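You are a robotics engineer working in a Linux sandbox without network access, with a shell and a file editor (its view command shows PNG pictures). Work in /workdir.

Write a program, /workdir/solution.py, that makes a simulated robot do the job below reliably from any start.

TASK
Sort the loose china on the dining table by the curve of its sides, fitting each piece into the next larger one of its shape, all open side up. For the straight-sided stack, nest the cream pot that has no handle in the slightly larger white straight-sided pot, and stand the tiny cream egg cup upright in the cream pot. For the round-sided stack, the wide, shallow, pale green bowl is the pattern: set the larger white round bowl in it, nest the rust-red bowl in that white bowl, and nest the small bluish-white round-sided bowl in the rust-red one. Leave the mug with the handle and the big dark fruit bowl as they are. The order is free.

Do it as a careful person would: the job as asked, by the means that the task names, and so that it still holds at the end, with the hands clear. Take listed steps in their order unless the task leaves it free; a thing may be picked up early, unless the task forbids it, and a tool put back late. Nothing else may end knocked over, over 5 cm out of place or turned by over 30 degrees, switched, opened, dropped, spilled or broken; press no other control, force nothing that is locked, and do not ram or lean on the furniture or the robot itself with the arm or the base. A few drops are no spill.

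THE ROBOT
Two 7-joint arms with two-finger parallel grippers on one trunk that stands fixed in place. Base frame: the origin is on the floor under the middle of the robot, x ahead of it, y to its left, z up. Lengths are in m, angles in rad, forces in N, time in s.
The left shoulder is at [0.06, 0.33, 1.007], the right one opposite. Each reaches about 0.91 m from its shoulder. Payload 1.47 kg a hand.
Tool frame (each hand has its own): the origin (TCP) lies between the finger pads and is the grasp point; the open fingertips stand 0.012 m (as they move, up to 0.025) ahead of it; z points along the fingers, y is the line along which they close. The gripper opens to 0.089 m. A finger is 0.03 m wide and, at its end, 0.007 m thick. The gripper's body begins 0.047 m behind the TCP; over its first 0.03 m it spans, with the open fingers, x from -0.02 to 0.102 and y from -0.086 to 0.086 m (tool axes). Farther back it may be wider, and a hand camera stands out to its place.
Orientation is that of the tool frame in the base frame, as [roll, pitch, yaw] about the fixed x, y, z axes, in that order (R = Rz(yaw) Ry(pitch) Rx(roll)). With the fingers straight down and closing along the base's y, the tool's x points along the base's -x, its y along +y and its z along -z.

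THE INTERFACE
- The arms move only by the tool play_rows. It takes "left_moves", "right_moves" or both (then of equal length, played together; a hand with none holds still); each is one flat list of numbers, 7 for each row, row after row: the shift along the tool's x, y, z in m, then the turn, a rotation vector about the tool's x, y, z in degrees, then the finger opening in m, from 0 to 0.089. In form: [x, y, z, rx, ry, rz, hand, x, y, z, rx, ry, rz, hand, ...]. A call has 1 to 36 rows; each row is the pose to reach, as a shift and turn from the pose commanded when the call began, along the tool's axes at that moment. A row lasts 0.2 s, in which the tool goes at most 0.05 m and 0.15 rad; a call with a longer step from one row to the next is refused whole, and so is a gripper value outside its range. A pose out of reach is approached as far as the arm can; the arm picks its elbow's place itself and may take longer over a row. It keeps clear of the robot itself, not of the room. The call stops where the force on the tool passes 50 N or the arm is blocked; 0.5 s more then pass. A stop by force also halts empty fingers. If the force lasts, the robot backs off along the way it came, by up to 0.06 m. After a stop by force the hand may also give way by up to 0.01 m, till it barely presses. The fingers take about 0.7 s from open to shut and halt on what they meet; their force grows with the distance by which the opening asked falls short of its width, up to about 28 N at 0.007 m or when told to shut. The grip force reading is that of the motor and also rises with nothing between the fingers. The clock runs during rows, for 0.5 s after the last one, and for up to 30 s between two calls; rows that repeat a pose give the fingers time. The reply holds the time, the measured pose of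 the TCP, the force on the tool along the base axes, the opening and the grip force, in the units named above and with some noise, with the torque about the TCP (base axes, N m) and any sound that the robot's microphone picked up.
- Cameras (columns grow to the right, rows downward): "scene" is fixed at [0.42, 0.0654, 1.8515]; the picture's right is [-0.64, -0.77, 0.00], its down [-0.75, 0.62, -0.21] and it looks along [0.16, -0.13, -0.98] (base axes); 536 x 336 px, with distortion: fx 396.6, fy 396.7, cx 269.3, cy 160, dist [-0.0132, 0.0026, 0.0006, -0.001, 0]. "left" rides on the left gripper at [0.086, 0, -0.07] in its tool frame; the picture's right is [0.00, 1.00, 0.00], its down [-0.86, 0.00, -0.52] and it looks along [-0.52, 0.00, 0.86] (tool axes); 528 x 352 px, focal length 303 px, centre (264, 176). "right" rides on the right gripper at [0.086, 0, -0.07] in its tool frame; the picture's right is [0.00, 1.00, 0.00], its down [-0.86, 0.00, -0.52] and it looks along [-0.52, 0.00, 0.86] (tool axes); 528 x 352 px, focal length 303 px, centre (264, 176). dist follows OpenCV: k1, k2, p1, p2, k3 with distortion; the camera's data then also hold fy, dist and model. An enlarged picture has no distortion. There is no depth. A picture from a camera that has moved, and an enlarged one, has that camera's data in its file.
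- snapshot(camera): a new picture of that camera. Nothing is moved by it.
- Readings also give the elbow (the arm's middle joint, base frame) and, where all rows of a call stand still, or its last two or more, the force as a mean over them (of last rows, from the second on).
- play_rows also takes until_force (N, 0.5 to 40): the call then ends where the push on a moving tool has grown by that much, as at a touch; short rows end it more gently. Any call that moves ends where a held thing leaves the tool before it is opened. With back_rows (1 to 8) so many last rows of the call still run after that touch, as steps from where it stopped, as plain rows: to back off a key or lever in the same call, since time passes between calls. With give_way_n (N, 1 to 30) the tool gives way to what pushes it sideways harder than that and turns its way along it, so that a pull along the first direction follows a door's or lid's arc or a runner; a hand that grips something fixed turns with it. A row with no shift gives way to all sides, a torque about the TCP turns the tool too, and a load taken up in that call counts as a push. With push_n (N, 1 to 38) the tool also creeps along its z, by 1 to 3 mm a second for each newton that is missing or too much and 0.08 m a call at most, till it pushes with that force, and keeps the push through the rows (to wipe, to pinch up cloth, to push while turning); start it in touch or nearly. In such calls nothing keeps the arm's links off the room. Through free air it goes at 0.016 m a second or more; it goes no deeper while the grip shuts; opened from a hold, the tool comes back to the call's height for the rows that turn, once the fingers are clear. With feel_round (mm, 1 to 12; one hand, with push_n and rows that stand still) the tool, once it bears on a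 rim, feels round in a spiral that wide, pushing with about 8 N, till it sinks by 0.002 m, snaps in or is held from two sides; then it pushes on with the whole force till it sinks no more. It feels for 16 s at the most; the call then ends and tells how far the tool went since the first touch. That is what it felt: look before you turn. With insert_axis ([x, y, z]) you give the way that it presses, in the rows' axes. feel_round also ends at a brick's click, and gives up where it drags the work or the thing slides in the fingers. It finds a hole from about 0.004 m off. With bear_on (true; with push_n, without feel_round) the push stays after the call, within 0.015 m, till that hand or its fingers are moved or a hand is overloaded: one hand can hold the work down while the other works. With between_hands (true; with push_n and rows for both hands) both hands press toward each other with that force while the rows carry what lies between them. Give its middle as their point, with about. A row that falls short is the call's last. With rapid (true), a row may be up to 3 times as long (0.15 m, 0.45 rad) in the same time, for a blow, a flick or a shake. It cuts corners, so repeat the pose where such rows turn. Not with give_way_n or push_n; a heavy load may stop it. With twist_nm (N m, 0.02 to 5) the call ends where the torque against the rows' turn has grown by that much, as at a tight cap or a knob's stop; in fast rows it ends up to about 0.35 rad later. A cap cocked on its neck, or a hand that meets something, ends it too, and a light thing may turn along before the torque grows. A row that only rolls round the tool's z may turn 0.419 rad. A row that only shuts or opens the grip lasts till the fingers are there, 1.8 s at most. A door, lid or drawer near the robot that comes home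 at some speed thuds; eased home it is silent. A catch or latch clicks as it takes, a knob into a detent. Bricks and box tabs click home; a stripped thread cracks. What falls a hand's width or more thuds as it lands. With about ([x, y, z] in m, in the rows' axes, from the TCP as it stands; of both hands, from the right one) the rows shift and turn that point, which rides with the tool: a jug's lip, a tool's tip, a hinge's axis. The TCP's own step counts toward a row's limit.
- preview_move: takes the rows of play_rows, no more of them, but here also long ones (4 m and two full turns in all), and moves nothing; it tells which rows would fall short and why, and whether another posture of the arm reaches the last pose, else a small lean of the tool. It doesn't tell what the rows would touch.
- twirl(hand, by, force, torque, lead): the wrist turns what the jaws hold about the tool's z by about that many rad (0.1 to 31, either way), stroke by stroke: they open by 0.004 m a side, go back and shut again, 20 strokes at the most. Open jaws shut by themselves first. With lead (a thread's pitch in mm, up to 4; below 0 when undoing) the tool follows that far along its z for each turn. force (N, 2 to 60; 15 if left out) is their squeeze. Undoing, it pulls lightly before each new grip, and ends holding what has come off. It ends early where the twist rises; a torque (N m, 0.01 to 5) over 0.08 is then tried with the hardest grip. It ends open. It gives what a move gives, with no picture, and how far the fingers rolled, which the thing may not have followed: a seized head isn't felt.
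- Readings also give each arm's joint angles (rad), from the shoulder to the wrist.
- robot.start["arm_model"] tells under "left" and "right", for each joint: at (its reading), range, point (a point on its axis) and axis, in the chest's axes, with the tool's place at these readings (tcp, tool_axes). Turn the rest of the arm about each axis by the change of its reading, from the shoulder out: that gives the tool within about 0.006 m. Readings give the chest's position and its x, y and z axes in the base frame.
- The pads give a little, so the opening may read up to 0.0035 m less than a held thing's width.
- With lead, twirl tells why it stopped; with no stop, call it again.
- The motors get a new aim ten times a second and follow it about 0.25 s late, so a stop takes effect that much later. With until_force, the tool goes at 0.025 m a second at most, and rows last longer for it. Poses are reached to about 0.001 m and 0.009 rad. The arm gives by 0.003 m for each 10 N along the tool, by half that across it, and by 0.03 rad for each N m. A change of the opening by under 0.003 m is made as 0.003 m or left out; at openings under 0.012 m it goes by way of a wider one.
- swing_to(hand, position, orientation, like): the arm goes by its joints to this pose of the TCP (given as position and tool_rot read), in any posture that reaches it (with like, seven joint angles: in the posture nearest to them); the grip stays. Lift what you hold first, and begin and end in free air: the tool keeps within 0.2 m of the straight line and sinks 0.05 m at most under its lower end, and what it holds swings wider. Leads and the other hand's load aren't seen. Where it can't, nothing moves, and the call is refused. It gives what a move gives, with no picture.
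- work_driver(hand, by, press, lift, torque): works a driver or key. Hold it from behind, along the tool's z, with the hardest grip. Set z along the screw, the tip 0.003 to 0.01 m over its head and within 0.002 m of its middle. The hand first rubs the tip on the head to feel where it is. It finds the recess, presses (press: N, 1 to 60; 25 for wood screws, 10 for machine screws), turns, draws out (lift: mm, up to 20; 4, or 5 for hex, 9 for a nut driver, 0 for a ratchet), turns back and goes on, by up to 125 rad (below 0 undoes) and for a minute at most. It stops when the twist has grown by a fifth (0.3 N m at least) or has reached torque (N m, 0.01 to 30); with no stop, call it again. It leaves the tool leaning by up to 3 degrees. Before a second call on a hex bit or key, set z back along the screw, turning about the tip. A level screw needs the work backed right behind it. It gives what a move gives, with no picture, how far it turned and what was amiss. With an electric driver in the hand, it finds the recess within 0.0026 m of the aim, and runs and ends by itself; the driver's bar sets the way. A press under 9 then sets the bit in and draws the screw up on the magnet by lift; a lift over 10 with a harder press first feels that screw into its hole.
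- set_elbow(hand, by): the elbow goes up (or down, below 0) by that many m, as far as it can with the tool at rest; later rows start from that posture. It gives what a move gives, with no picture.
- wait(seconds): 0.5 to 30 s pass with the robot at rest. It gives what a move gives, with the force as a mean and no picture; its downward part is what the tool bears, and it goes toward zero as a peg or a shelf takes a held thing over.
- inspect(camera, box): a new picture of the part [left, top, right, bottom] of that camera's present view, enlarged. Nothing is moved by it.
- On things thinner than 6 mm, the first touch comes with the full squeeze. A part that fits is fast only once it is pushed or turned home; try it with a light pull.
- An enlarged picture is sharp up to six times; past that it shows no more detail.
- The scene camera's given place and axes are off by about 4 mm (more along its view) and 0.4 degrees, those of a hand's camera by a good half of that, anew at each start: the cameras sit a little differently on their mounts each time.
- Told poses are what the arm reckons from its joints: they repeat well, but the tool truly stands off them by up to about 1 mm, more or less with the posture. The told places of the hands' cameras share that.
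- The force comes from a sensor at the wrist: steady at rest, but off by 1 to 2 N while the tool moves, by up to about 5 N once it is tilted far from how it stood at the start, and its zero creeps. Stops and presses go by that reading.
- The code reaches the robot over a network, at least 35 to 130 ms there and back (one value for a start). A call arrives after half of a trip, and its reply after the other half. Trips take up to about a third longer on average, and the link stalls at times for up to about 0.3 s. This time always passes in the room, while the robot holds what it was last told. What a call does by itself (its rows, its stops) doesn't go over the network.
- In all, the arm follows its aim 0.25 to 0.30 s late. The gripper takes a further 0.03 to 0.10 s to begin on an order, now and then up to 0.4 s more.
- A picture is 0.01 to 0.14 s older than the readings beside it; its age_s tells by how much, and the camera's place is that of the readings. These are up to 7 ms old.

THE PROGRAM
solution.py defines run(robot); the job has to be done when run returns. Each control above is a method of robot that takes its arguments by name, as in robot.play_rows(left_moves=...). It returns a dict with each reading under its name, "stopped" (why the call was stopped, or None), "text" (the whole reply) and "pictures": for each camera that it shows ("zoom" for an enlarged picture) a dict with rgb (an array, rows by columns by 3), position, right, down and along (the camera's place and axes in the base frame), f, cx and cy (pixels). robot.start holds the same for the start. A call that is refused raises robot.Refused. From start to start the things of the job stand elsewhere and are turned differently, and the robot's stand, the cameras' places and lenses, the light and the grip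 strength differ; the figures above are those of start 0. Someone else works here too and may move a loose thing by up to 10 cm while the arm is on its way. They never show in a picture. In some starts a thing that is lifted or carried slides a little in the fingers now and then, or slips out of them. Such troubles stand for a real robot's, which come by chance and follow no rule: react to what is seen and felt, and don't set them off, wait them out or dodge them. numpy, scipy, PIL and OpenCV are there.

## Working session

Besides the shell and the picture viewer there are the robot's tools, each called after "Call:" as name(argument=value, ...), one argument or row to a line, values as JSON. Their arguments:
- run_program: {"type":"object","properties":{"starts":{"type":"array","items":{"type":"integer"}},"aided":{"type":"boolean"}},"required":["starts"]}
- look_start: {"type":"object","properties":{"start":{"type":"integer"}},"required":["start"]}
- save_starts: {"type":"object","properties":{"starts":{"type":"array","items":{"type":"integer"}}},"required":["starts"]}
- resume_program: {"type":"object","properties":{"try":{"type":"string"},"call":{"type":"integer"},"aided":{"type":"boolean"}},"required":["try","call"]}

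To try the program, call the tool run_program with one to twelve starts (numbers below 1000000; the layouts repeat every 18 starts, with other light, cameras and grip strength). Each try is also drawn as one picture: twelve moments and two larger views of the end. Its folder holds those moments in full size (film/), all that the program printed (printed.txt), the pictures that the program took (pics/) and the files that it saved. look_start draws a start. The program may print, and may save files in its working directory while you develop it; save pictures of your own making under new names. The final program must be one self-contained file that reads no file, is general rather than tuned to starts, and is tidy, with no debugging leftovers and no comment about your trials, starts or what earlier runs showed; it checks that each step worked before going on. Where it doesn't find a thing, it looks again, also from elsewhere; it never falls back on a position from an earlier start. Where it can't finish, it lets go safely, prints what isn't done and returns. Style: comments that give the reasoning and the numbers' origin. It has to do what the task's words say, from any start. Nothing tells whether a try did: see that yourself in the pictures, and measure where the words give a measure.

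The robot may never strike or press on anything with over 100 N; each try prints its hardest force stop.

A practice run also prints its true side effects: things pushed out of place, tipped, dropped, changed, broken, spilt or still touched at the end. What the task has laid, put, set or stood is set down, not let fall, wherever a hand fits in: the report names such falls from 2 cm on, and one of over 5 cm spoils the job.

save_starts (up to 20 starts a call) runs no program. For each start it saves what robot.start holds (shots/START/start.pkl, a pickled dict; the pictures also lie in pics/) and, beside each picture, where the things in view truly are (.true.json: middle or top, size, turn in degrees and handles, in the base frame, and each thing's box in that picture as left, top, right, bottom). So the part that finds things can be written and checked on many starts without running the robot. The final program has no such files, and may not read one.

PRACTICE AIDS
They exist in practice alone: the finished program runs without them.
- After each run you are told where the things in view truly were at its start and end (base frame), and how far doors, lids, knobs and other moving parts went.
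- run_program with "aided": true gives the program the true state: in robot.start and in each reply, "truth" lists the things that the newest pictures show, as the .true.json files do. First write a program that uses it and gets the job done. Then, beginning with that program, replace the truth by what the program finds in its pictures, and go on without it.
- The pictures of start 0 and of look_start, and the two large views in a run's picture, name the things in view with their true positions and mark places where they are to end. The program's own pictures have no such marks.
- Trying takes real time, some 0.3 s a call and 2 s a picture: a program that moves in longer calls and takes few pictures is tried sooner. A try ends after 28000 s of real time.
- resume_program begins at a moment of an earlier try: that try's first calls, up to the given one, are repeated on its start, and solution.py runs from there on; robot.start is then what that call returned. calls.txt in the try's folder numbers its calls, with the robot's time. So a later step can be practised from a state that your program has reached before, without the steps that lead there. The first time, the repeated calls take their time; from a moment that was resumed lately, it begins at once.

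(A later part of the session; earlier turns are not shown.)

```bash
cd /workdir; ls -la . src dev runs; cat src/p1_things.py src/p2_see.py src/p3_find.py
```

```text
.:
total 40
drwxr-xr-x  8 agent agent 4096 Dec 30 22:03 .
drwxr-xr-x 22 root  root  4096 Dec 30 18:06 ..
drwxr-xr-x  2 agent agent 4096 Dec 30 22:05 dev
drwxr-xr-x  2 agent agent 4096 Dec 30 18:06 pics
drwxr-xr-x  8 agent agent 4096 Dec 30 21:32 runs
drwxr-xr-x 60 agent agent 4096 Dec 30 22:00 shots
-rw-r--r--  1 agent agent 5648 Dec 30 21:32 solution.py
drwxr-xr-x  2 agent agent 4096 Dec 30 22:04 src
drwxr-xr-x  3 agent agent 4096 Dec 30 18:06 start0

dev:
total 14344
drwxr-xr-x 2 agent agent    4096 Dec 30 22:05 .
drwxr-xr-x 8 agent agent    4096 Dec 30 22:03 ..
-rw-r--r-- 1 agent agent    3636 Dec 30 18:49 base.py
-rw-r--r-- 1 agent agent 1046368 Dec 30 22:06 cands.pkl
-rw-r--r-- 1 agent agent    1027 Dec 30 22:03 common.py
-rw-r--r-- 1 agent agent     927 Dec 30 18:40 e1.py
-rw-r--r-- 1 agent agent    1634 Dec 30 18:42 e2.py
-rw-r--r-- 1 agent agent    2243 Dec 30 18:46 e3.py
-rw-r--r-- 1 agent agent    2191 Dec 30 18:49 e4.py
-rw-r--r-- 1 agent agent    2246 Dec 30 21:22 e5.py
-rw-r--r-- 1 agent agent    2012 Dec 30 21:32 e6.py
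-rw-r--r-- 1 agent agent    1293 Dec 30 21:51 fing.py
-rw-r--r-- 1 agent agent    3361 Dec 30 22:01 fing2.py
-rw-r--r-- 1 agent agent 3674805 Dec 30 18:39 m0.png
-rw-r--r-- 1 agent agent 3663744 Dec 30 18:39 m1.png
-rw-r--r-- 1 agent agent 3407451 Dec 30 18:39 m2.png
-rw-r--r-- 1 agent agent     893 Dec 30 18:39 mont.py
-rw-r--r-- 1 agent agent    2054 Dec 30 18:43 prof.py
-rw-r--r-- 1 agent agent    1142 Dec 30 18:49 reach.py
-rw-r--r-- 1 agent agent    1570 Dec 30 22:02 rimprof.py
-rw-r--r-- 1 agent agent  852568 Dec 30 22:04 sheet.png
-rw-r--r-- 1 agent agent     978 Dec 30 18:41 sheet.py
-rw-r--r-- 1 agent agent 1935425 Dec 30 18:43 sheet2.png
-rw-r--r-- 1 agent agent    1109 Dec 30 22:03 t_hand.py
-rw-r--r-- 1 agent agent     906 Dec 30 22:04 t_hand2.py
-rw-r--r-- 1 agent agent    1404 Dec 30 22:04 t_scene.py
-rw-r--r-- 1 agent agent     660 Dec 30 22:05 t_scene2.py
-rw-r--r-- 1 agent agent     775 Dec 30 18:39 tr.py

runs:
total 32
drwxr-xr-x 8 agent agent 4096 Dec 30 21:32 .
drwxr-xr-x 8 agent agent 4096 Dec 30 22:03 ..
drwxr-xr-x 4 agent agent 4096 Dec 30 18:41 002_start0
drwxr-xr-x 4 agent agent 4096 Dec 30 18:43 003_start0
drwxr-xr-x 4 agent agent 4096 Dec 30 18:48 004_start0
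drwxr-xr-x 4 agent agent 4096 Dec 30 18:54 005_start0
drwxr-xr-x 4 agent agent 4096 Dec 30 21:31 006_start3
drwxr-xr-x 4 agent agent 4096 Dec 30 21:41 007_start0

src:
total 28
drwxr-xr-x 2 agent agent 4096 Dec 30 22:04 .
drwxr-xr-x 8 agent agent 4096 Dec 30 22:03 ..
-rw-r--r-- 1 agent agent 2866 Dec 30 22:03 p1_things.py
-rw-r--r-- 1 agent agent 8278 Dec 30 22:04 p2_see.py
-rw-r--r-- 1 agent agent 3360 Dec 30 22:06 p3_find.py
"""Nests the loose china on the table into a straight-sided and a round-sided stack.

Every piece is known by the circle of its rim. The fixed camera finds the pieces; a hand's
camera measures each one again just before it is gripped, while it is held and after it is
let go. A piece is pinched by its wall, carried low and lowered by feel. Whatever does not go
as expected ends that attempt safely, and the next one is planned from a new look at the table.
"""
from dataclasses import dataclass

import cv2
import numpy as np
from scipy.spatial.transform import Rotation

UP = np.array([0.0, 0.0, 1.0])


# ---------------------------------------------------------------------------- the china

@dataclass(frozen=True)
class Kind:
    """A piece of china. Sizes are measured off its outline from above and from the side."""
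    name: str
    radius: float   # of the rim's outer edge
    height: float
    floor: float    # height of the inner floor, on which the next smaller piece stands
    base: float     # radius of that floor
    lean: float     # of the upper wall from the vertical, degrees


EGG_CUP = Kind("egg cup", 0.024, 0.048, 0.005, 0.017, 4)
CREAM_POT = Kind("cream pot", 0.040, 0.055, 0.005, 0.031, 6)
WHITE_POT = Kind("white pot", 0.050, 0.060, 0.005, 0.039, 6)
SMALL_BOWL = Kind("small bluish-white bowl", 0.055, 0.046, 0.007, 0.022, 15)
RED_BOWL = Kind("rust-red bowl", 0.070, 0.061, 0.007, 0.028, 15)
WHITE_BOWL = Kind("white bowl", 0.075, 0.056, 0.007, 0.031, 18)
GREEN_BOWL = Kind("pale green bowl", 0.105, 0.047, 0.007, 0.047, 30)
STACKS = ((WHITE_POT, CREAM_POT, EGG_CUP), (GREEN_BOWL, WHITE_BOWL, RED_BOWL, SMALL_BOWL))
KINDS = STACKS[0] + STACKS[1]
WALL = 0.0036       # thickness of every piece at its rim
BEVEL = 0.0015      # the rim's two edges lie this much under its crest


@dataclass(frozen=True)
class Piece:
    """Where a piece is: the middle of its rim and the way in which it opens."""
    kind: Kind
    centre: np.ndarray
    axis: np.ndarray

    @property
    def tilt(self):
        return np.degrees(np.arccos(np.clip(self.axis[2], -1, 1)))

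    @property
    def foot(self):
        return self.centre - self.kind.height * self.axis


def unit(v):
    return v / np.linalg.norm(v, axis=-1, keepdims=True)


def level(azimuth):
    """Horizontal unit vectors."""
    return np.stack([np.cos(azimuth), np.sin(azimuth), np.zeros_like(azimuth)], -1)


def spokes(axes, count):
    """For each axis: unit vectors from it to `count` points round it, and the tangents there."""
    axes = axes[..., None, :]
    first = unit(np.cross(axes, [0.6, 0.64, 0.48]))    # any direction that no axis takes
    second = np.cross(axes, first)
    angle = np.linspace(0, 2 * np.pi, count, endpoint=False)[:, None]
    return (np.cos(angle) * first + np.sin(angle) * second,
            np.cos(angle) * second - np.sin(angle) * first)


# ---------------------------------------------------------------------------- pictures

class View:
    """A picture and its camera; `shift` corrects the camera's told place."""

    def __init__(self, picture, shift=0.0):
        self.origin = np.asarray(picture["position"], float) + shift
        self.axes = np.array([picture[k] for k in ("right", "down", "along")], float)
        self.focal = np.array([picture["f"], picture.get("fy", picture["f"])])
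        self.middle = np.array([picture["cx"], picture["cy"]]) - 0.5   # as array indices
        self.dist = picture.get("dist")
        self.rgb = np.asarray(picture["rgb"], np.float32)
        smooth = cv2.GaussianBlur(self.rgb, (0, 0), 0.8)    # against the sensor's grain
        du, dv = (cv2.Sobel(smooth, -1, *order, scale=1 / 8) for order in ((1, 0), (0, 1)))
        # Gradient products over all three colours: cream on wood differs in hue alone.
        # The fourth layer is 1 where the picture counts, 0 where something stands in front.
        self.layers = np.dstack([(du * du).mean(2), (du * dv).mean(2), (dv * dv).mean(2),
                                 np.ones(self.rgb.shape[:2], np.float32)])

    def project(self, points):
        local = (points - self.origin) @ self.axes.T
        flat = local[..., :2] / np.maximum(local[..., 2:], 0.005)
        if self.dist is not None:
            k1, k2, p1, p2, k3 = self.dist
            x, y = flat[..., 0], flat[..., 1]
            r2 = x * x + y * y
            radial = 1 + r2 * (k1 + r2 * (k2 + r2 * k3))
            flat = np.stack([x * radial + 2 * p1 * x * y + p2 * (r2 + 2 * x * x),
                             y * radial + p1 * (r2 + 2 * y * y) + 2 * p2 * x * y], -1)
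        return flat * self.focal + self.middle

    @staticmethod
    def sample(image, pixels):
        """The image's values at rows of pixels; 0 outside it."""
        grid = pixels.reshape(-1, pixels.shape[-2], 2).astype(np.float32)
        values = cv2.remap(image, grid, None, cv2.INTER_LINEAR)
        return values.reshape(pixels.shape[:-1] + image.shape[2:])

    def hide(self, points):
        """Leaves out what lies behind the convex body with these corners."""
        mask = np.zeros(self.rgb.shape[:2], np.uint8)
        outline = cv2.convexHull(np.int32(np.clip(self.project(points), -4000, 4000)))
        cv2.fillConvexPoly(mask, outline, 1)
        self.layers[cv2.dilate(mask, np.ones((5, 5), np.uint8)) > 0] = 0

    def edge(self, pixels, direction):
        """How surely (0 to 1) an edge runs through the pixels that way, and if they count."""
        uu, uv, vv, counts = np.moveaxis(self.sample(self.layers, pixels), -1, 0)
        a, b = direction[..., 0], direction[..., 1]
        along = np.sqrt(np.maximum(uu * a * a + 2 * uv * a * b + vv * b * b, 0))
        across = np.sqrt(np.maximum(uu + vv - along * along, 0))
        # 6 grey levels a pixel is about three times what the wood's grain gives.
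        return np.maximum(across - along, 0) / (across + 6), counts

    def rim_score(self, kind, centres, axes, count=72):
        """How well rims at these places match the picture, and what share of each is in view."""
        out, tangent = spokes(axes, count)
        centres, axes = centres[..., None, :], axes[..., None, :]
        outer = centres + kind.radius * out - BEVEL * axes
        pixels = self.project(outer)
        direction = unit(self.project(outer + 1e-4 * tangent) - pixels + 1e-9)
        score, counts = self.edge(pixels, direction)
        # The crest and the inner edge are fainter, but they tell which edge is the outer one.
        crest = self.edge(self.project(outer - WALL / 2 * out + BEVEL * axes), direction)[0]
        inner = self.edge(self.project(outer - WALL * out), direction)[0]
        score = (0.55 * score + 0.45 * np.maximum(crest, inner)) * counts
        seen = counts.mean(-1)
        return score.mean(-1) / np.maximum(seen, 0.35), seen    # a short arc proves little


def best_fit(score, start, spread, rounds=14, count=160):
    """Climbs from `start` to the parameters with the best score (cross-entropy method)."""
    random = np.random.default_rng(0)
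    mean, cov = np.array(start, float), np.diag(np.square(spread))
    best = (-np.inf, mean)
    for _ in range(rounds):
        trials = random.multivariate_normal(mean, cov, count, method="eigh")
        trials[0] = best[1]
        scores = score(trials)
        order = np.argsort(-scores)[:count // 8]
        best = (scores[order[0]], trials[order[0]])
        steps = trials[order] - mean
        mean, cov = trials[order].mean(0), 0.3 * cov + 0.7 * steps.T @ steps / len(steps)
    return best


def fit_rim(view, guess, sideways, lengthways, tilt):
    """The piece near `guess` that fits the picture best, its score and its share in view.

    The three spreads say how far off the guess may well be: across its axis and along it (m)
    and in tilt (degrees). They are the width of the search and of a mild pull toward the guess.
    """
    kind = guess.kind
    frame = np.vstack([spokes(guess.axis, 4)[0][:2], guess.axis])
    spread = np.array([sideways, sideways, lengthways, np.radians(tilt), np.radians(tilt)])

    def place(q):
        return guess.centre + q[..., :3] @ frame, unit(guess.axis + q[..., 3:] @ frame[:2])

    def score(q, count=72):
        return view.rim_score(kind, *place(q), count)[0] - 0.006 * np.square(q / spread).sum(-1)

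    # An edge is only about 3 pixels wide, so seeds come from a grid of half that pitch.
    pitch = 1.5 * np.linalg.norm(guess.centre - view.origin) / view.focal[0]
    pitch = max(pitch, sideways / 10)
    steps = np.arange(-2.2 * sideways, 2.2 * sideways + pitch / 2, pitch)
    heights = lengthways * np.array([-1.0, 0.0, 1.0] if lengthways > 0.002 else [0.0])
    grid = np.stack(np.meshgrid(steps, steps, heights, [0.0], [0.0]), -1).reshape(-1, 5)
    scores, fits = score(grid, 36), []
    for _ in range(3):
        seed = grid[np.argmax(scores)]
        fits.append(best_fit(score, seed, np.r_[[1.5 * pitch] * 2, 0.6 * spread[2:]]))
        scores[np.linalg.norm(grid[:, :2] - seed[:2], axis=1) < 3 * pitch] = -1
    piece = Piece(kind, *place(max(fits, key=lambda fit: fit[0])[1]))
    return (piece, *view.rim_score(kind, piece.centre, piece.axis))


# Straight stretches of a wide-open finger's outline as its own camera sees them, in the tool
# frame with y counted from the pad: the tip, the plate's back, the pad's far side and its end.
# Each has the direction that leads off the finger.
FINGER_OUTLINE = np.array([
    [(0.0151, 0.0020, 0.0109), (0.0151, 0.0069, 0.0109), (0, 0, 1)],
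    [(0.0151, 0.0079, 0.0094), (0.0151, 0.0079, 0.0019), (0, 1, 0)],
    [(-0.0151, 0.0006, 0.0084), (-0.0151, 0.0006, -0.0106), (0, -1, 0)],
    [(0.0121, 0.0006, 0.0114), (-0.0121, 0.0006, 0.0114), (0, -1, 0)]])


def camera_shift(picture, position, rotation, opening):
    """How far a hand's camera sits off its told place (tool axes), judged by the open fingers.

    Returns the shift and the contrast along the outline, which tells if they were found.
    """
    view = View(picture)
    grey = cv2.GaussianBlur(view.rgb.mean(2), (0, 0), 1.0)
    points, normals = [], []
    for mirror in ([1, 1, 1], [1, -1, 1]):
        for first, last, off in FINGER_OUTLINE:
            line = position + (np.linspace(first, last, 8) + [0, opening / 2, 0]) * mirror @ rotation.T
            pixels = view.project(line)
            normal = unit((pixels[-1] - pixels[0])[::-1] * [1, -1])
            outside = view.project(line[0] + 0.001 * rotation @ (off * mirror)) - pixels[0]
            points.extend(line)
            normals.extend([normal * np.sign(normal @ outside)] * len(line))
    points, normals = np.array(points), 1.2 * np.array(normals)

    def contrast(shifts):
        pixels = view.project(points - (shifts @ rotation.T)[:, None])
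        rise = view.sample(grey, pixels + normals) - view.sample(grey, pixels - normals)
        return np.sqrt(np.maximum(rise, 0)).mean(1)

    steps = np.arange(-0.008, 0.0081, 0.0008)   # the mounts scatter by 2 mm; four times that
    grid = np.stack(np.meshgrid(steps, steps, steps), -1).reshape(-1, 3)
    value, shift = best_fit(contrast, grid[np.argmax(contrast(grid))], [0.0006] * 3)
    return shift, value


class TopView:
    """The fixed camera's picture, redrawn as a map of the level plane at one height."""
    PITCH = 0.0025                  # about one pixel of that camera on the table
    CORNER = np.array([0.25, -0.9])  # with SIZE: all that either arm can reach ahead
    SIZE = (360, 720)

    def __init__(self, view, height):
        self.view, self.height = view, height
        cells = np.stack(np.meshgrid(*map(np.arange, self.SIZE), indexing="ij"), -1)
        self.points = np.dstack([self.CORNER + cells * self.PITCH, np.full(self.SIZE, height)])
        self.pixels = view.project(self.points)
        self.rgb = view.sample(view.rgb, self.pixels)

    def rings(self, kinds, count=32):
        """For each kind, the places that look most like a rim of its size, with their scores."""
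        totals = {kind: 0.0 for kind in kinds}
        for angle in np.linspace(0, np.pi, count // 2, endpoint=False):
            ahead = self.view.project(self.points + 1e-4 * level(angle + np.pi / 2))
            edges = self.view.edge(self.pixels, unit(ahead - self.pixels))[0].astype(np.float32)
            for kind in kinds:
                for side in (1, -1):
                    # At this scale the rim's edges merge; the inner is the stronger on pots.
                    pair = []
                    for radius in (kind.radius, kind.radius - WALL):
                        dx, dy = side * radius / self.PITCH * level(angle)[:2]
                        pair.append(cv2.warpAffine(edges, np.array([[1, 0, -dy], [0, 1, -dx]]),
                                                   self.SIZE[::-1]))
                    totals[kind] = totals[kind] + (np.maximum(*pair) + np.add(*pair) / 2) / 2 / count
        found = {}
        for kind, total in totals.items():
            peaks = np.argwhere((total == cv2.dilate(total, np.ones((9, 9)))) & (total > 0.2))
            peaks = sorted(map(tuple, peaks), key=lambda peak: -total[peak])[:15]
            found[kind] = [(total[peak], self.points[peak]) for peak in peaks]
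        return found


def along_ray(view, point, height):
    """The point at that height which the camera sees in the same place."""
    ray = point - view.origin
    return view.origin + ray * (height - view.origin[2]) / ray[2]


def tone(rgb):
    """Brightness, redness (over green) and blueness (over green) as logarithms."""
    r, g, b = np.moveaxis(np.log(np.asarray(rgb) + 4), -1, 0)
    return np.stack([g, r - g, b - g], -1)


def tones(view, piece):
    """The tone of a piece's inner wall and of its floor."""
    kind, out = piece.kind, spokes(piece.axis, 24)[0]
    # The wall is read on the half that faces the camera, 6 and 12 mm under the rim.
    facing = out[np.argsort(out @ (view.origin - piece.centre))[:12]]
    wall = [piece.centre - depth * piece.axis
            + (kind.radius - WALL - depth * np.tan(np.radians(kind.lean))) * facing
            for depth in (0.006, 0.012)]
    # On a slanting view the near wall hides part of the floor, so look a little farther.
    middle = piece.foot + kind.floor * piece.axis
    middle = 0.7 * middle + 0.3 * along_ray(view, piece.centre, middle[2])
    floor = [middle + kind.base * share * out for share in (0.2, 0.4)]
    return np.array([tone(np.median(view.sample(view.rgb, view.project(np.vstack(part))), 0))
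                     for part in (wall, floor)])
```

```bash
cd /workdir; cat dev/base.py dev/common.py dev/sheet.py; cat dev/e6.py
```

```text
import pickle
import numpy as np, cv2
from scipy.spatial.transform import Rotation as Rot

def frame(z, y):
    z=np.array(z,float); z/=np.linalg.norm(z); y=np.array(y,float); y-=z*(y@z); y/=np.linalg.norm(y)
    return np.column_stack([np.cross(y,z),y,z])
class Bot:
    def __init__(s,robot):
        s.r=robot; s.st=dict(robot.start); s.open={'left':0.089,'right':0.089}; s.log=[]
    def upd(s,rep):
        s.st.update({k:v for k,v in rep.items()}); return rep
    def pose(s,h):
        return np.array(s.st[h+'_position']),Rot.from_euler('xyz',s.st[h+'_tool_rot']).as_matrix()
    def move(s,h,p=None,R=None,op=None,step=0.04,**kw):
        p0,R0=s.pose(h)
        p=p0 if p is None else np.array(p,float); R=R0 if R is None else R
        if op is not None: s.open[h]=op
        d=R0.T@(p-p0); w=Rot.from_matrix(R0.T@R).as_rotvec()
        n=max(1,int(np.ceil(max(np.linalg.norm(d)/step,np.linalg.norm(w)/0.13))))
        n=min(n,36)
        rows=[]
        for i in range(1,n+1): rows+=list(d*i/n)+list(np.degrees(w*i/n))+[s.open[h]]
        rep=s.upd(s.r.play_rows(**{h+'_moves':[float(x) for x in rows]},**kw))
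        print(h[0],'miss mm',np.round((np.array(rep[h+'_position'])-p)*1000,1),'rot',round(float(np.linalg.norm(Rot.from_matrix(s.pose(h)[1].T@R).as_rotvec())),3),'F',rep[h+'_force'],'op',rep[h+'_opening'],(rep['stopped'] or '')[:90])
        return rep
    def grip(s,h,op):
        s.open[h]=op
        rep=s.upd(s.r.play_rows(**{h+'_moves':[0,0,0,0,0,0,op]}))
        print(h,'grip',op,'op',rep[h+'_opening'],rep[h+'_finger_force'],'F',rep[h+'_force'],'T',rep[h+'_ft_torque'],rep['stopped'])
        return rep
    def snap(s,cam,tag='',box=None):
        rep=s.r.snapshot(camera=cam) if box is None else s.r.inspect(camera=cam,box=[int(b) for b in box])
        s.upd(rep); pic=list(rep['pictures'].values())[0]
        s.log.append((tag,cam,pic,{k:v for k,v in s.st.items() if k not in('pictures','arm_model')}))
        return pic
    def dump(s): pickle.dump(s.log,open('log.pkl','wb'))
def truth(st): return {o['name']:o for o in st['truth']}
def project(pic,P):
    d=np.asarray(P)-pic['position']; z=d@pic['along']
    return np.stack([pic['cx']+pic['f']*(d@pic['right'])/z,pic['cy']+pic.get('fy',pic['f'])*(d@pic['down'])/z],-1)
Z=np.array([0,0,1.0])
SH={'left':np.array([0.06,0.33,1.007]),'right':np.array([0.06,-0.33,1.007])}
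def stretch(h,p,R):
    z=R[:,2]; d=p-0.247*z-SH[h]; a=d@z; r=np.linalg.norm(d-a*z)
    return np.hypot(a,r-0.076)
def pinch(c,Rr,az,side,beta,depth,slope=15):
    # c rim centre; az azimuth of pinch point; side: camera side
    s=np.radians(slope); b=np.radians(beta); e=np.array([np.cos(az),np.sin(az),0]); t=side*np.cross(Z,e)
    w=-np.cos(s)*Z-np.sin(s)*e; z=np.cos(b)*w+np.sin(b)*t; x=np.cos(b)*t-np.sin(b)*w
    R=np.column_stack([x,np.cross(z,x),z])
    tip=c+(Rr*0.985-0.0025)*e+(depth-0.015*np.sin(b))*w
    return tip-0.024*z,R
def across(c,az,beta,depth,tipz):
    b=np.radians(beta); t=np.array([np.cos(az),np.sin(az),0]); w=-Z
    z=np.cos(b)*w+np.sin(b)*t; x=np.cos(b)*t-np.sin(b)*w
    R=np.column_stack([x,np.cross(z,x),z])
    tip=c+(depth-0.015*np.sin(b))*w
    return tip-tipz*z,R
def bearing(h,c): return np.arctan2(c[1]-SH[h][1],c[0]-SH[h][0])
def show(b,names,tag=''):
    b.snap('scene',tag); T=truth(b.st)
    for n in names: print('   ',tag,n,{k:T[n][k] for k in('centre','tilt','foot_top_z','yaw')} if n in T else None)
    return T
def rimc(T,n): return np.array([*T[n]['centre'][:2],T[n]['foot_top_z'][1]])
def weigh(b,h):
    r=b.upd(b.r.wait(seconds=1.0)); print('    wait',r[h+'_force'],r[h+'_ft_torque'],r[h+'_opening'],r[h+'_finger_force'])
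import sys,os,pickle,json,glob,time; sys.path.insert(0,'/workdir/dev')
from sheet import sheet
exec(''.join(open(f).read() for f in sorted(glob.glob('/workdir/src/p*.py'))))
TN={'egg cup':EGG_CUP,'sugar pot':CREAM_POT,'sugar basin':WHITE_POT,'dessert dish':SMALL_BOWL,'soup bowl':RED_BOWL,'cereal bowl':WHITE_BOWL,'pasta bowl':GREEN_BOWL}
STARTS=sorted(int(x) for x in os.listdir('/workdir/shots'))
def load(i): return pickle.load(open(f'/workdir/shots/{i}/start.pkl','rb'))
def true_start(i):
    T={}
    for c in ('scene','left','right'):
        for o in json.load(open(f'/workdir/shots/{i}/pics/000_{c}.true.json'))['things']:
            n={'sugar basin1':'sugar basin','pasta bowl4':'pasta bowl'}.get(o['name'],o['name'])
            if n in TN: T[TN[n]]=Piece(TN[n],np.array([*(o.get('centre') or o['top'])[:2],0.76+TN[n].height]),UP)
    return T
def tool(st,h): return np.array(st[h+'_position']),Rotation.from_euler('xyz',st[h+'_tool_rot']).as_matrix()
np.set_printoptions(suppress=True,linewidth=200,legacy='1.25')
import sys,cv2,numpy as np,pickle
def sheet(ims,out,cols=3,labels=None,scale=1.0):
    ims=[cv2.resize(i,None,fx=scale,fy=scale,interpolation=cv2.INTER_AREA if scale<1 else cv2.INTER_CUBIC) if scale!=1 else i.copy() for i in ims]
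    H=max(i.shape[0] for i in ims);W=max(i.shape[1] for i in ims)
    rows=(len(ims)+cols-1)//cols; S=np.zeros((H*rows,W*cols,3),np.uint8)
    for k,i in enumerate(ims):
        i=np.ascontiguousarray(i)
        if labels: cv2.putText(i,str(labels[k]),(4,16),0,0.55,(0,0,0),3); cv2.putText(i,str(labels[k]),(4,16),0,0.55,(0,255,255),1)
        S[k//cols*H:k//cols*H+i.shape[0],k%cols*W:k%cols*W+i.shape[1]]=i
    cv2.imwrite(out,S)
if __name__=='__main__':
    L=pickle.load(open(sys.argv[1],'rb'))
    if len(sys.argv)>2: L=[L[i] for i in eval(sys.argv[2])]
    sheet([l[2]['rgb'][:,:,::-1] for l in L],'/workdir/dev/sheet.png',int(sys.argv[3]) if len(sys.argv)>3 else 3,[f'{l[0]} {l[1]}' for l in L],float(sys.argv[4]) if len(sys.argv)>4 else 1)
def tr(b,n):
    o=truth(b.st).get(n); return o
def quiet(f,*a,**k):
    import io,contextlib
    with contextlib.redirect_stdout(io.StringIO()): return f(*a,**k)
def rel(b,h,n):
    o=tr(b,n); return f"z-tcp {1000*(o['centre'][2]-b.st[h+'_position'][2]):.0f} tilt {o['tilt']} xy {o['centre'][:2]} op {b.st[h+'_opening']} {b.st[h+'_finger_force']} Fz {b.st[h+'_force'][2]}"
def tipz(op): return np.interp(op,[0,0.02,0.035,0.05,0.07,0.08,0.089],[0.0238,0.0245,0.0238,0.022,0.018,0.015,0.012])
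def run(robot):
    b=Bot(robot); h='right'
    quiet(b.move,'left',[0.35,0.4,1.1])
    R=frame([0,0,-1],[0,-1,0])
    rep=b.upd(robot.swing_to(hand=h,position=[0.45,-0.25,1.05],orientation=list(map(float,Rot.from_matrix(R).as_euler('xyz'))),like=[0.2,0.0,0,1.8,0,1.2,0.2]))
    b.snap('scene')
    def trial(n,kind,beta,d,yaw=0):
        T=truth(b.st); c=rimc(T,n); r=0.04 if n=='sugar pot' else 0.024; az=bearing(h,c)+np.radians(yaw)
        if T[n]['tilt']>5: return
        if kind=='across': p,R=across(c,az,beta,d,tipz(2*r)); op0=min(0.089,2*r+0.016); op1=0
        if kind=='pinch': p,R=pinch(c,r-(0.0015 if r>0.03 else 0.003),az+np.pi/2,-1,beta,d,6); op0=0.018; op1=0
        quiet(b.move,h,p+0.04*Z,R,op0); rep=quiet(b.move,h,p,R,step=0.015)
        out=[]
        def rec(rep): o=tr(b,n); out.append(f"{1000*(o['centre'][2]-b.st[h+'_position'][2]):.0f}/{o['tilt']}/{b.st[h+'_opening']*1000:.1f}/{b.st[h+'_finger_force']:.0f}"+('!' if rep['stopped'] else ''))
        rec(quiet(b.grip,h,op1))
        for dd in ([0,0,0.02],[0,0,0.07],[0.08,0,0.07],[0,0,0.07],[0,0,0.01]): rec(quiet(b.move,h,p+dd,R))
        quiet(b.move,h,p,R,until_force=3); quiet(b.grip,h,op0); quiet(b.move,h,p+0.04*Z,R)
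        print(n,kind,beta,d,yaw,'t',b.st['t'],' '.join(out))
    for a in [('across',0,0.02),('pinch',0,0.014),('across',0,0.014),('across',20,0.016),('pinch',20,0.014),('across',0,0.010),('across',20,0.013),('pinch',0,0.009),('across',20,0.010)]:
        trial('sugar pot',*a,yaw=10)
        trial('egg cup',*a,yaw=10)
```

```bash
cd /workdir; cat dev/t_hand.py dev/t_scene.py dev/t_scene2.py dev/reach.py; cat shots/0/pics/000_scene.true.json | head -c 3500
```

```text
from common import *
rs=np.random.default_rng(1); E={}; t0=time.time(); n=0; V=[]
for i in STARTS[::2]:
    s=load(i); T=true_start(i)
    for h in('left','right'):
        p,R=tool(s,h); sh,val=camera_shift(s['pictures'][h],p,R,s[h+'_opening']); V.append(val)
        v=View(s['pictures'][h],R@sh)
        for sg in(1,-1): v.hide(p+np.array([[x,sg*(0.0445+y),z] for x in(-.016,.016) for y,z in((0,.013),(.009,.013),(0,-.03),(.016,-.03))])@R.T)
        for k,t in T.items():
            if v.rim_score(k,t.centre,t.axis)[1]<0.95 or np.linalg.norm(t.centre-v.origin)>0.45: continue
            g=Piece(k,t.centre+np.r_[rs.normal(0,.005,2),rs.normal(0,.002)],UP)
            f,sc,seen=fit_rim(v,g,0.008,0.005,2); n+=1
            E.setdefault(k.name,[]).append([*(f.centre-t.centre)*1e3,f.tilt,sc,*(R@sh*1e3)])
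print('time per fit',(time.time()-t0)/n,'contrast',np.sort(V)[:4])
for k,e in E.items():
    e=np.array(e); print(k,len(e),'med',np.median(e[:,:5],0).round(2),'sd',e[:,:3].std(0).round(2),'max',abs(e[:,:4]).max(0).round(1),'minscore',e[:,4].min().round(2),'raw sd',(e[:,:3]-e[:,5:]).std(0).round(2))
from common import *
out=[];t0=time.time()
for i in STARTS:
    s=load(i); T=true_start(i); v=View(s['pictures']['scene']); top=TopView(v,0.76+0.053)
    m=(abs(top.points[...,0]-0.7)<0.13)&(abs(top.points[...,1])<0.35); wood=tone(np.median(top.rgb[m],0))
    F=top.rings(KINDS)
    for k in KINDS:
        for rank,(sc,p) in enumerate(F[k]):
            pc=Piece(k,along_ray(v,p,0.76+k.height),UP); d=np.linalg.norm(pc.centre-T[k].centre)
            near=min(T,key=lambda q:np.linalg.norm(T[q].centre[:2]-pc.centre[:2])); nd=np.linalg.norm(T[near].centre[:2]-pc.centre[:2])
            out.append(dict(i=i,k=k.name,rank=rank,sc=float(sc),d=d,c=pc.centre,tone=(tones(v,pc)-wood).ravel(),wood=wood,on=near.name if nd<near.radius else None))
print((time.time()-t0)/len(STARTS)); pickle.dump(out,open('cands.pkl','wb'))
for k in KINDS:
    tr=[]
    for i in STARTS:
        c=[o for o in out if o['i']==i and o['k']==k.name and o['d']<0.025]
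        if not c: print('MISSING',i,k.name)
        else: tr.append(c[0])
    t=np.array([o['tone'] for o in tr]); print(k.name,'score min/med',np.round([min(o['sc'] for o in tr),np.median([o['sc'] for o in tr])],2),'maxrank',max(o['rank'] for o in tr),'maxd',round(max(o['d'] for o in tr),4))
    print('   mean',t.mean(0).round(2),'sd',t.std(0).round(3),'maxdev',abs(t-t.mean(0)).max(0).round(2))
w=np.array([o['wood'] for o in out]); print(w.mean(0),w.std(0))
from common import *
out=pickle.load(open('cands.pkl','rb'))
tol=np.array([0.09,0.04,0.04,0.16,0.04,0.04])
for k in KINDS:
    tr=[o for o in out if o['k']==k.name and o['d']<0.025 and o['sc']>0.45]; m=np.mean([o['tone'] for o in tr],0)
    for o in out:
        if o['k']==k.name: o['chi']=np.linalg.norm((o['tone']-m)/tol); o['v']=o['sc']-0.04*o['chi']
    fa=sorted([o for o in out if o['k']==k.name and o['d']>0.025],key=lambda o:-o['v'])
    print(k.name,'true chi max',round(max(o['chi'] for o in tr),1),'v min',round(min(o['v'] for o in tr),2))
    print('   false',[(o['i'],o['on'],round(o['sc'],2),round(o['chi'],1),round(o['v'],2)) for o in fa[:4]])
import sys; sys.path.insert(0,'/workdir/dev')
from base import *; import json
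def layout(i):
    allt={}
    for c in ('scene','left','right'):
        for o in json.load(open(f'/workdir/shots/{i}/pics/000_{c}.true.json'))['things']: allt.setdefault(o['name'],o)
    return {n:np.array((o.get('centre') or o.get('top') or [0,0])[:2]) for n,o in allt.items()}
def minbeta(h,xy,z,r,kind):
    c=np.array([*xy,z]); b0=bearing(h,c)
    for beta in range(0,61,5):
        for ph in range(0,91,10):
            if kind=='p': p,R=pinch(c,r,b0+np.pi+np.radians(ph),1,beta,0.015)
            else: p,R=across(c,b0,beta,0.01,0.017)
            if max(stretch(h,p,R),stretch(h,p+0.07*Z,R))<0.642: return beta
    return 99
if __name__=='__main__':
  for i in range(18):
    L=layout(i); out=f'{i:2d} '
    for n,t,r,k in [('cereal bowl','pasta bowl4',.075,'p'),('soup bowl','pasta bowl4',.07,'p'),('dessert dish','pasta bowl4',.055,'p'),('sugar pot','sugar basin1',0,'a'),('egg cup','sugar pot',0,'a')]:
        out+=f' | {n[:4]} '+' '.join(f"{h[0]}:{minbeta(h,L[n],.815,r,k):2d}/{minbeta(h,L[t],.825,r,k):2d}" for h in ('left','right'))
    print(out)
{"time_s": 0.0, "things": [{"name": "sugar pot", "centre": [0.532, 0.029, 0.788], "size": [0.08, 0.076, 0.055], "yaw": -95.0, "tilt": 0, "foot_top_z": [0.76, 0.815], "box": [239, 187, 269, 217]}, {"name": "sugar basin1", "top": [0.748, -0.105, 0.765], "size": [0.061, 0.061], "yaw": 8.0}, {"name": "egg cup", "centre": [0.53, -0.059, 0.784], "size": [0.048, 0.046, 0.048], "yaw": 4.0, "tilt": 0, "foot_top_z": [0.76, 0.808], "box": [271, 172, 289, 191]}, {"name": "counter sugar", "top": [0.532, 0.029, 0.765], "size": [0.048, 0.048], "yaw": -95.0}, {"name": "cereal bowl", "centre": [0.589, -0.204, 0.788], "size": [0.15, 0.146, 0.056], "yaw": 11.0, "tilt": 0, "foot_top_z": [0.76, 0.816], "box": [280, 104, 334, 157]}, {"name": "pasta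 bowl4", "top": [0.81, 0.11, 0.767], "size": [0.095, 0.095], "yaw": 90.0}, {"name": "soup bowl", "centre": [0.597, 0.2, 0.791], "size": [0.14, 0.136, 0.061], "yaw": 77.0, "tilt": 0, "foot_top_z": [0.76, 0.821], "box": [160, 197, 214, 252]}, {"name": "cereal bowl4", "top": [0.589, -0.204, 0.767], "size": [0.061, 0.061], "yaw": 11.0}, {"name": "dessert dish", "centre": [0.834, -0.292, 0.783], "size": [0.11, 0.107, 0.046], "yaw": 1.0, "tilt": 0, "foot_top_z": [0.76, 0.806], "box": [256, 33, 293, 69]}, {"name": "soup bowl3", "top": [0.597, 0.2, 0.767], "size": [0.055, 0.055], "yaw": 77.0}]}
```

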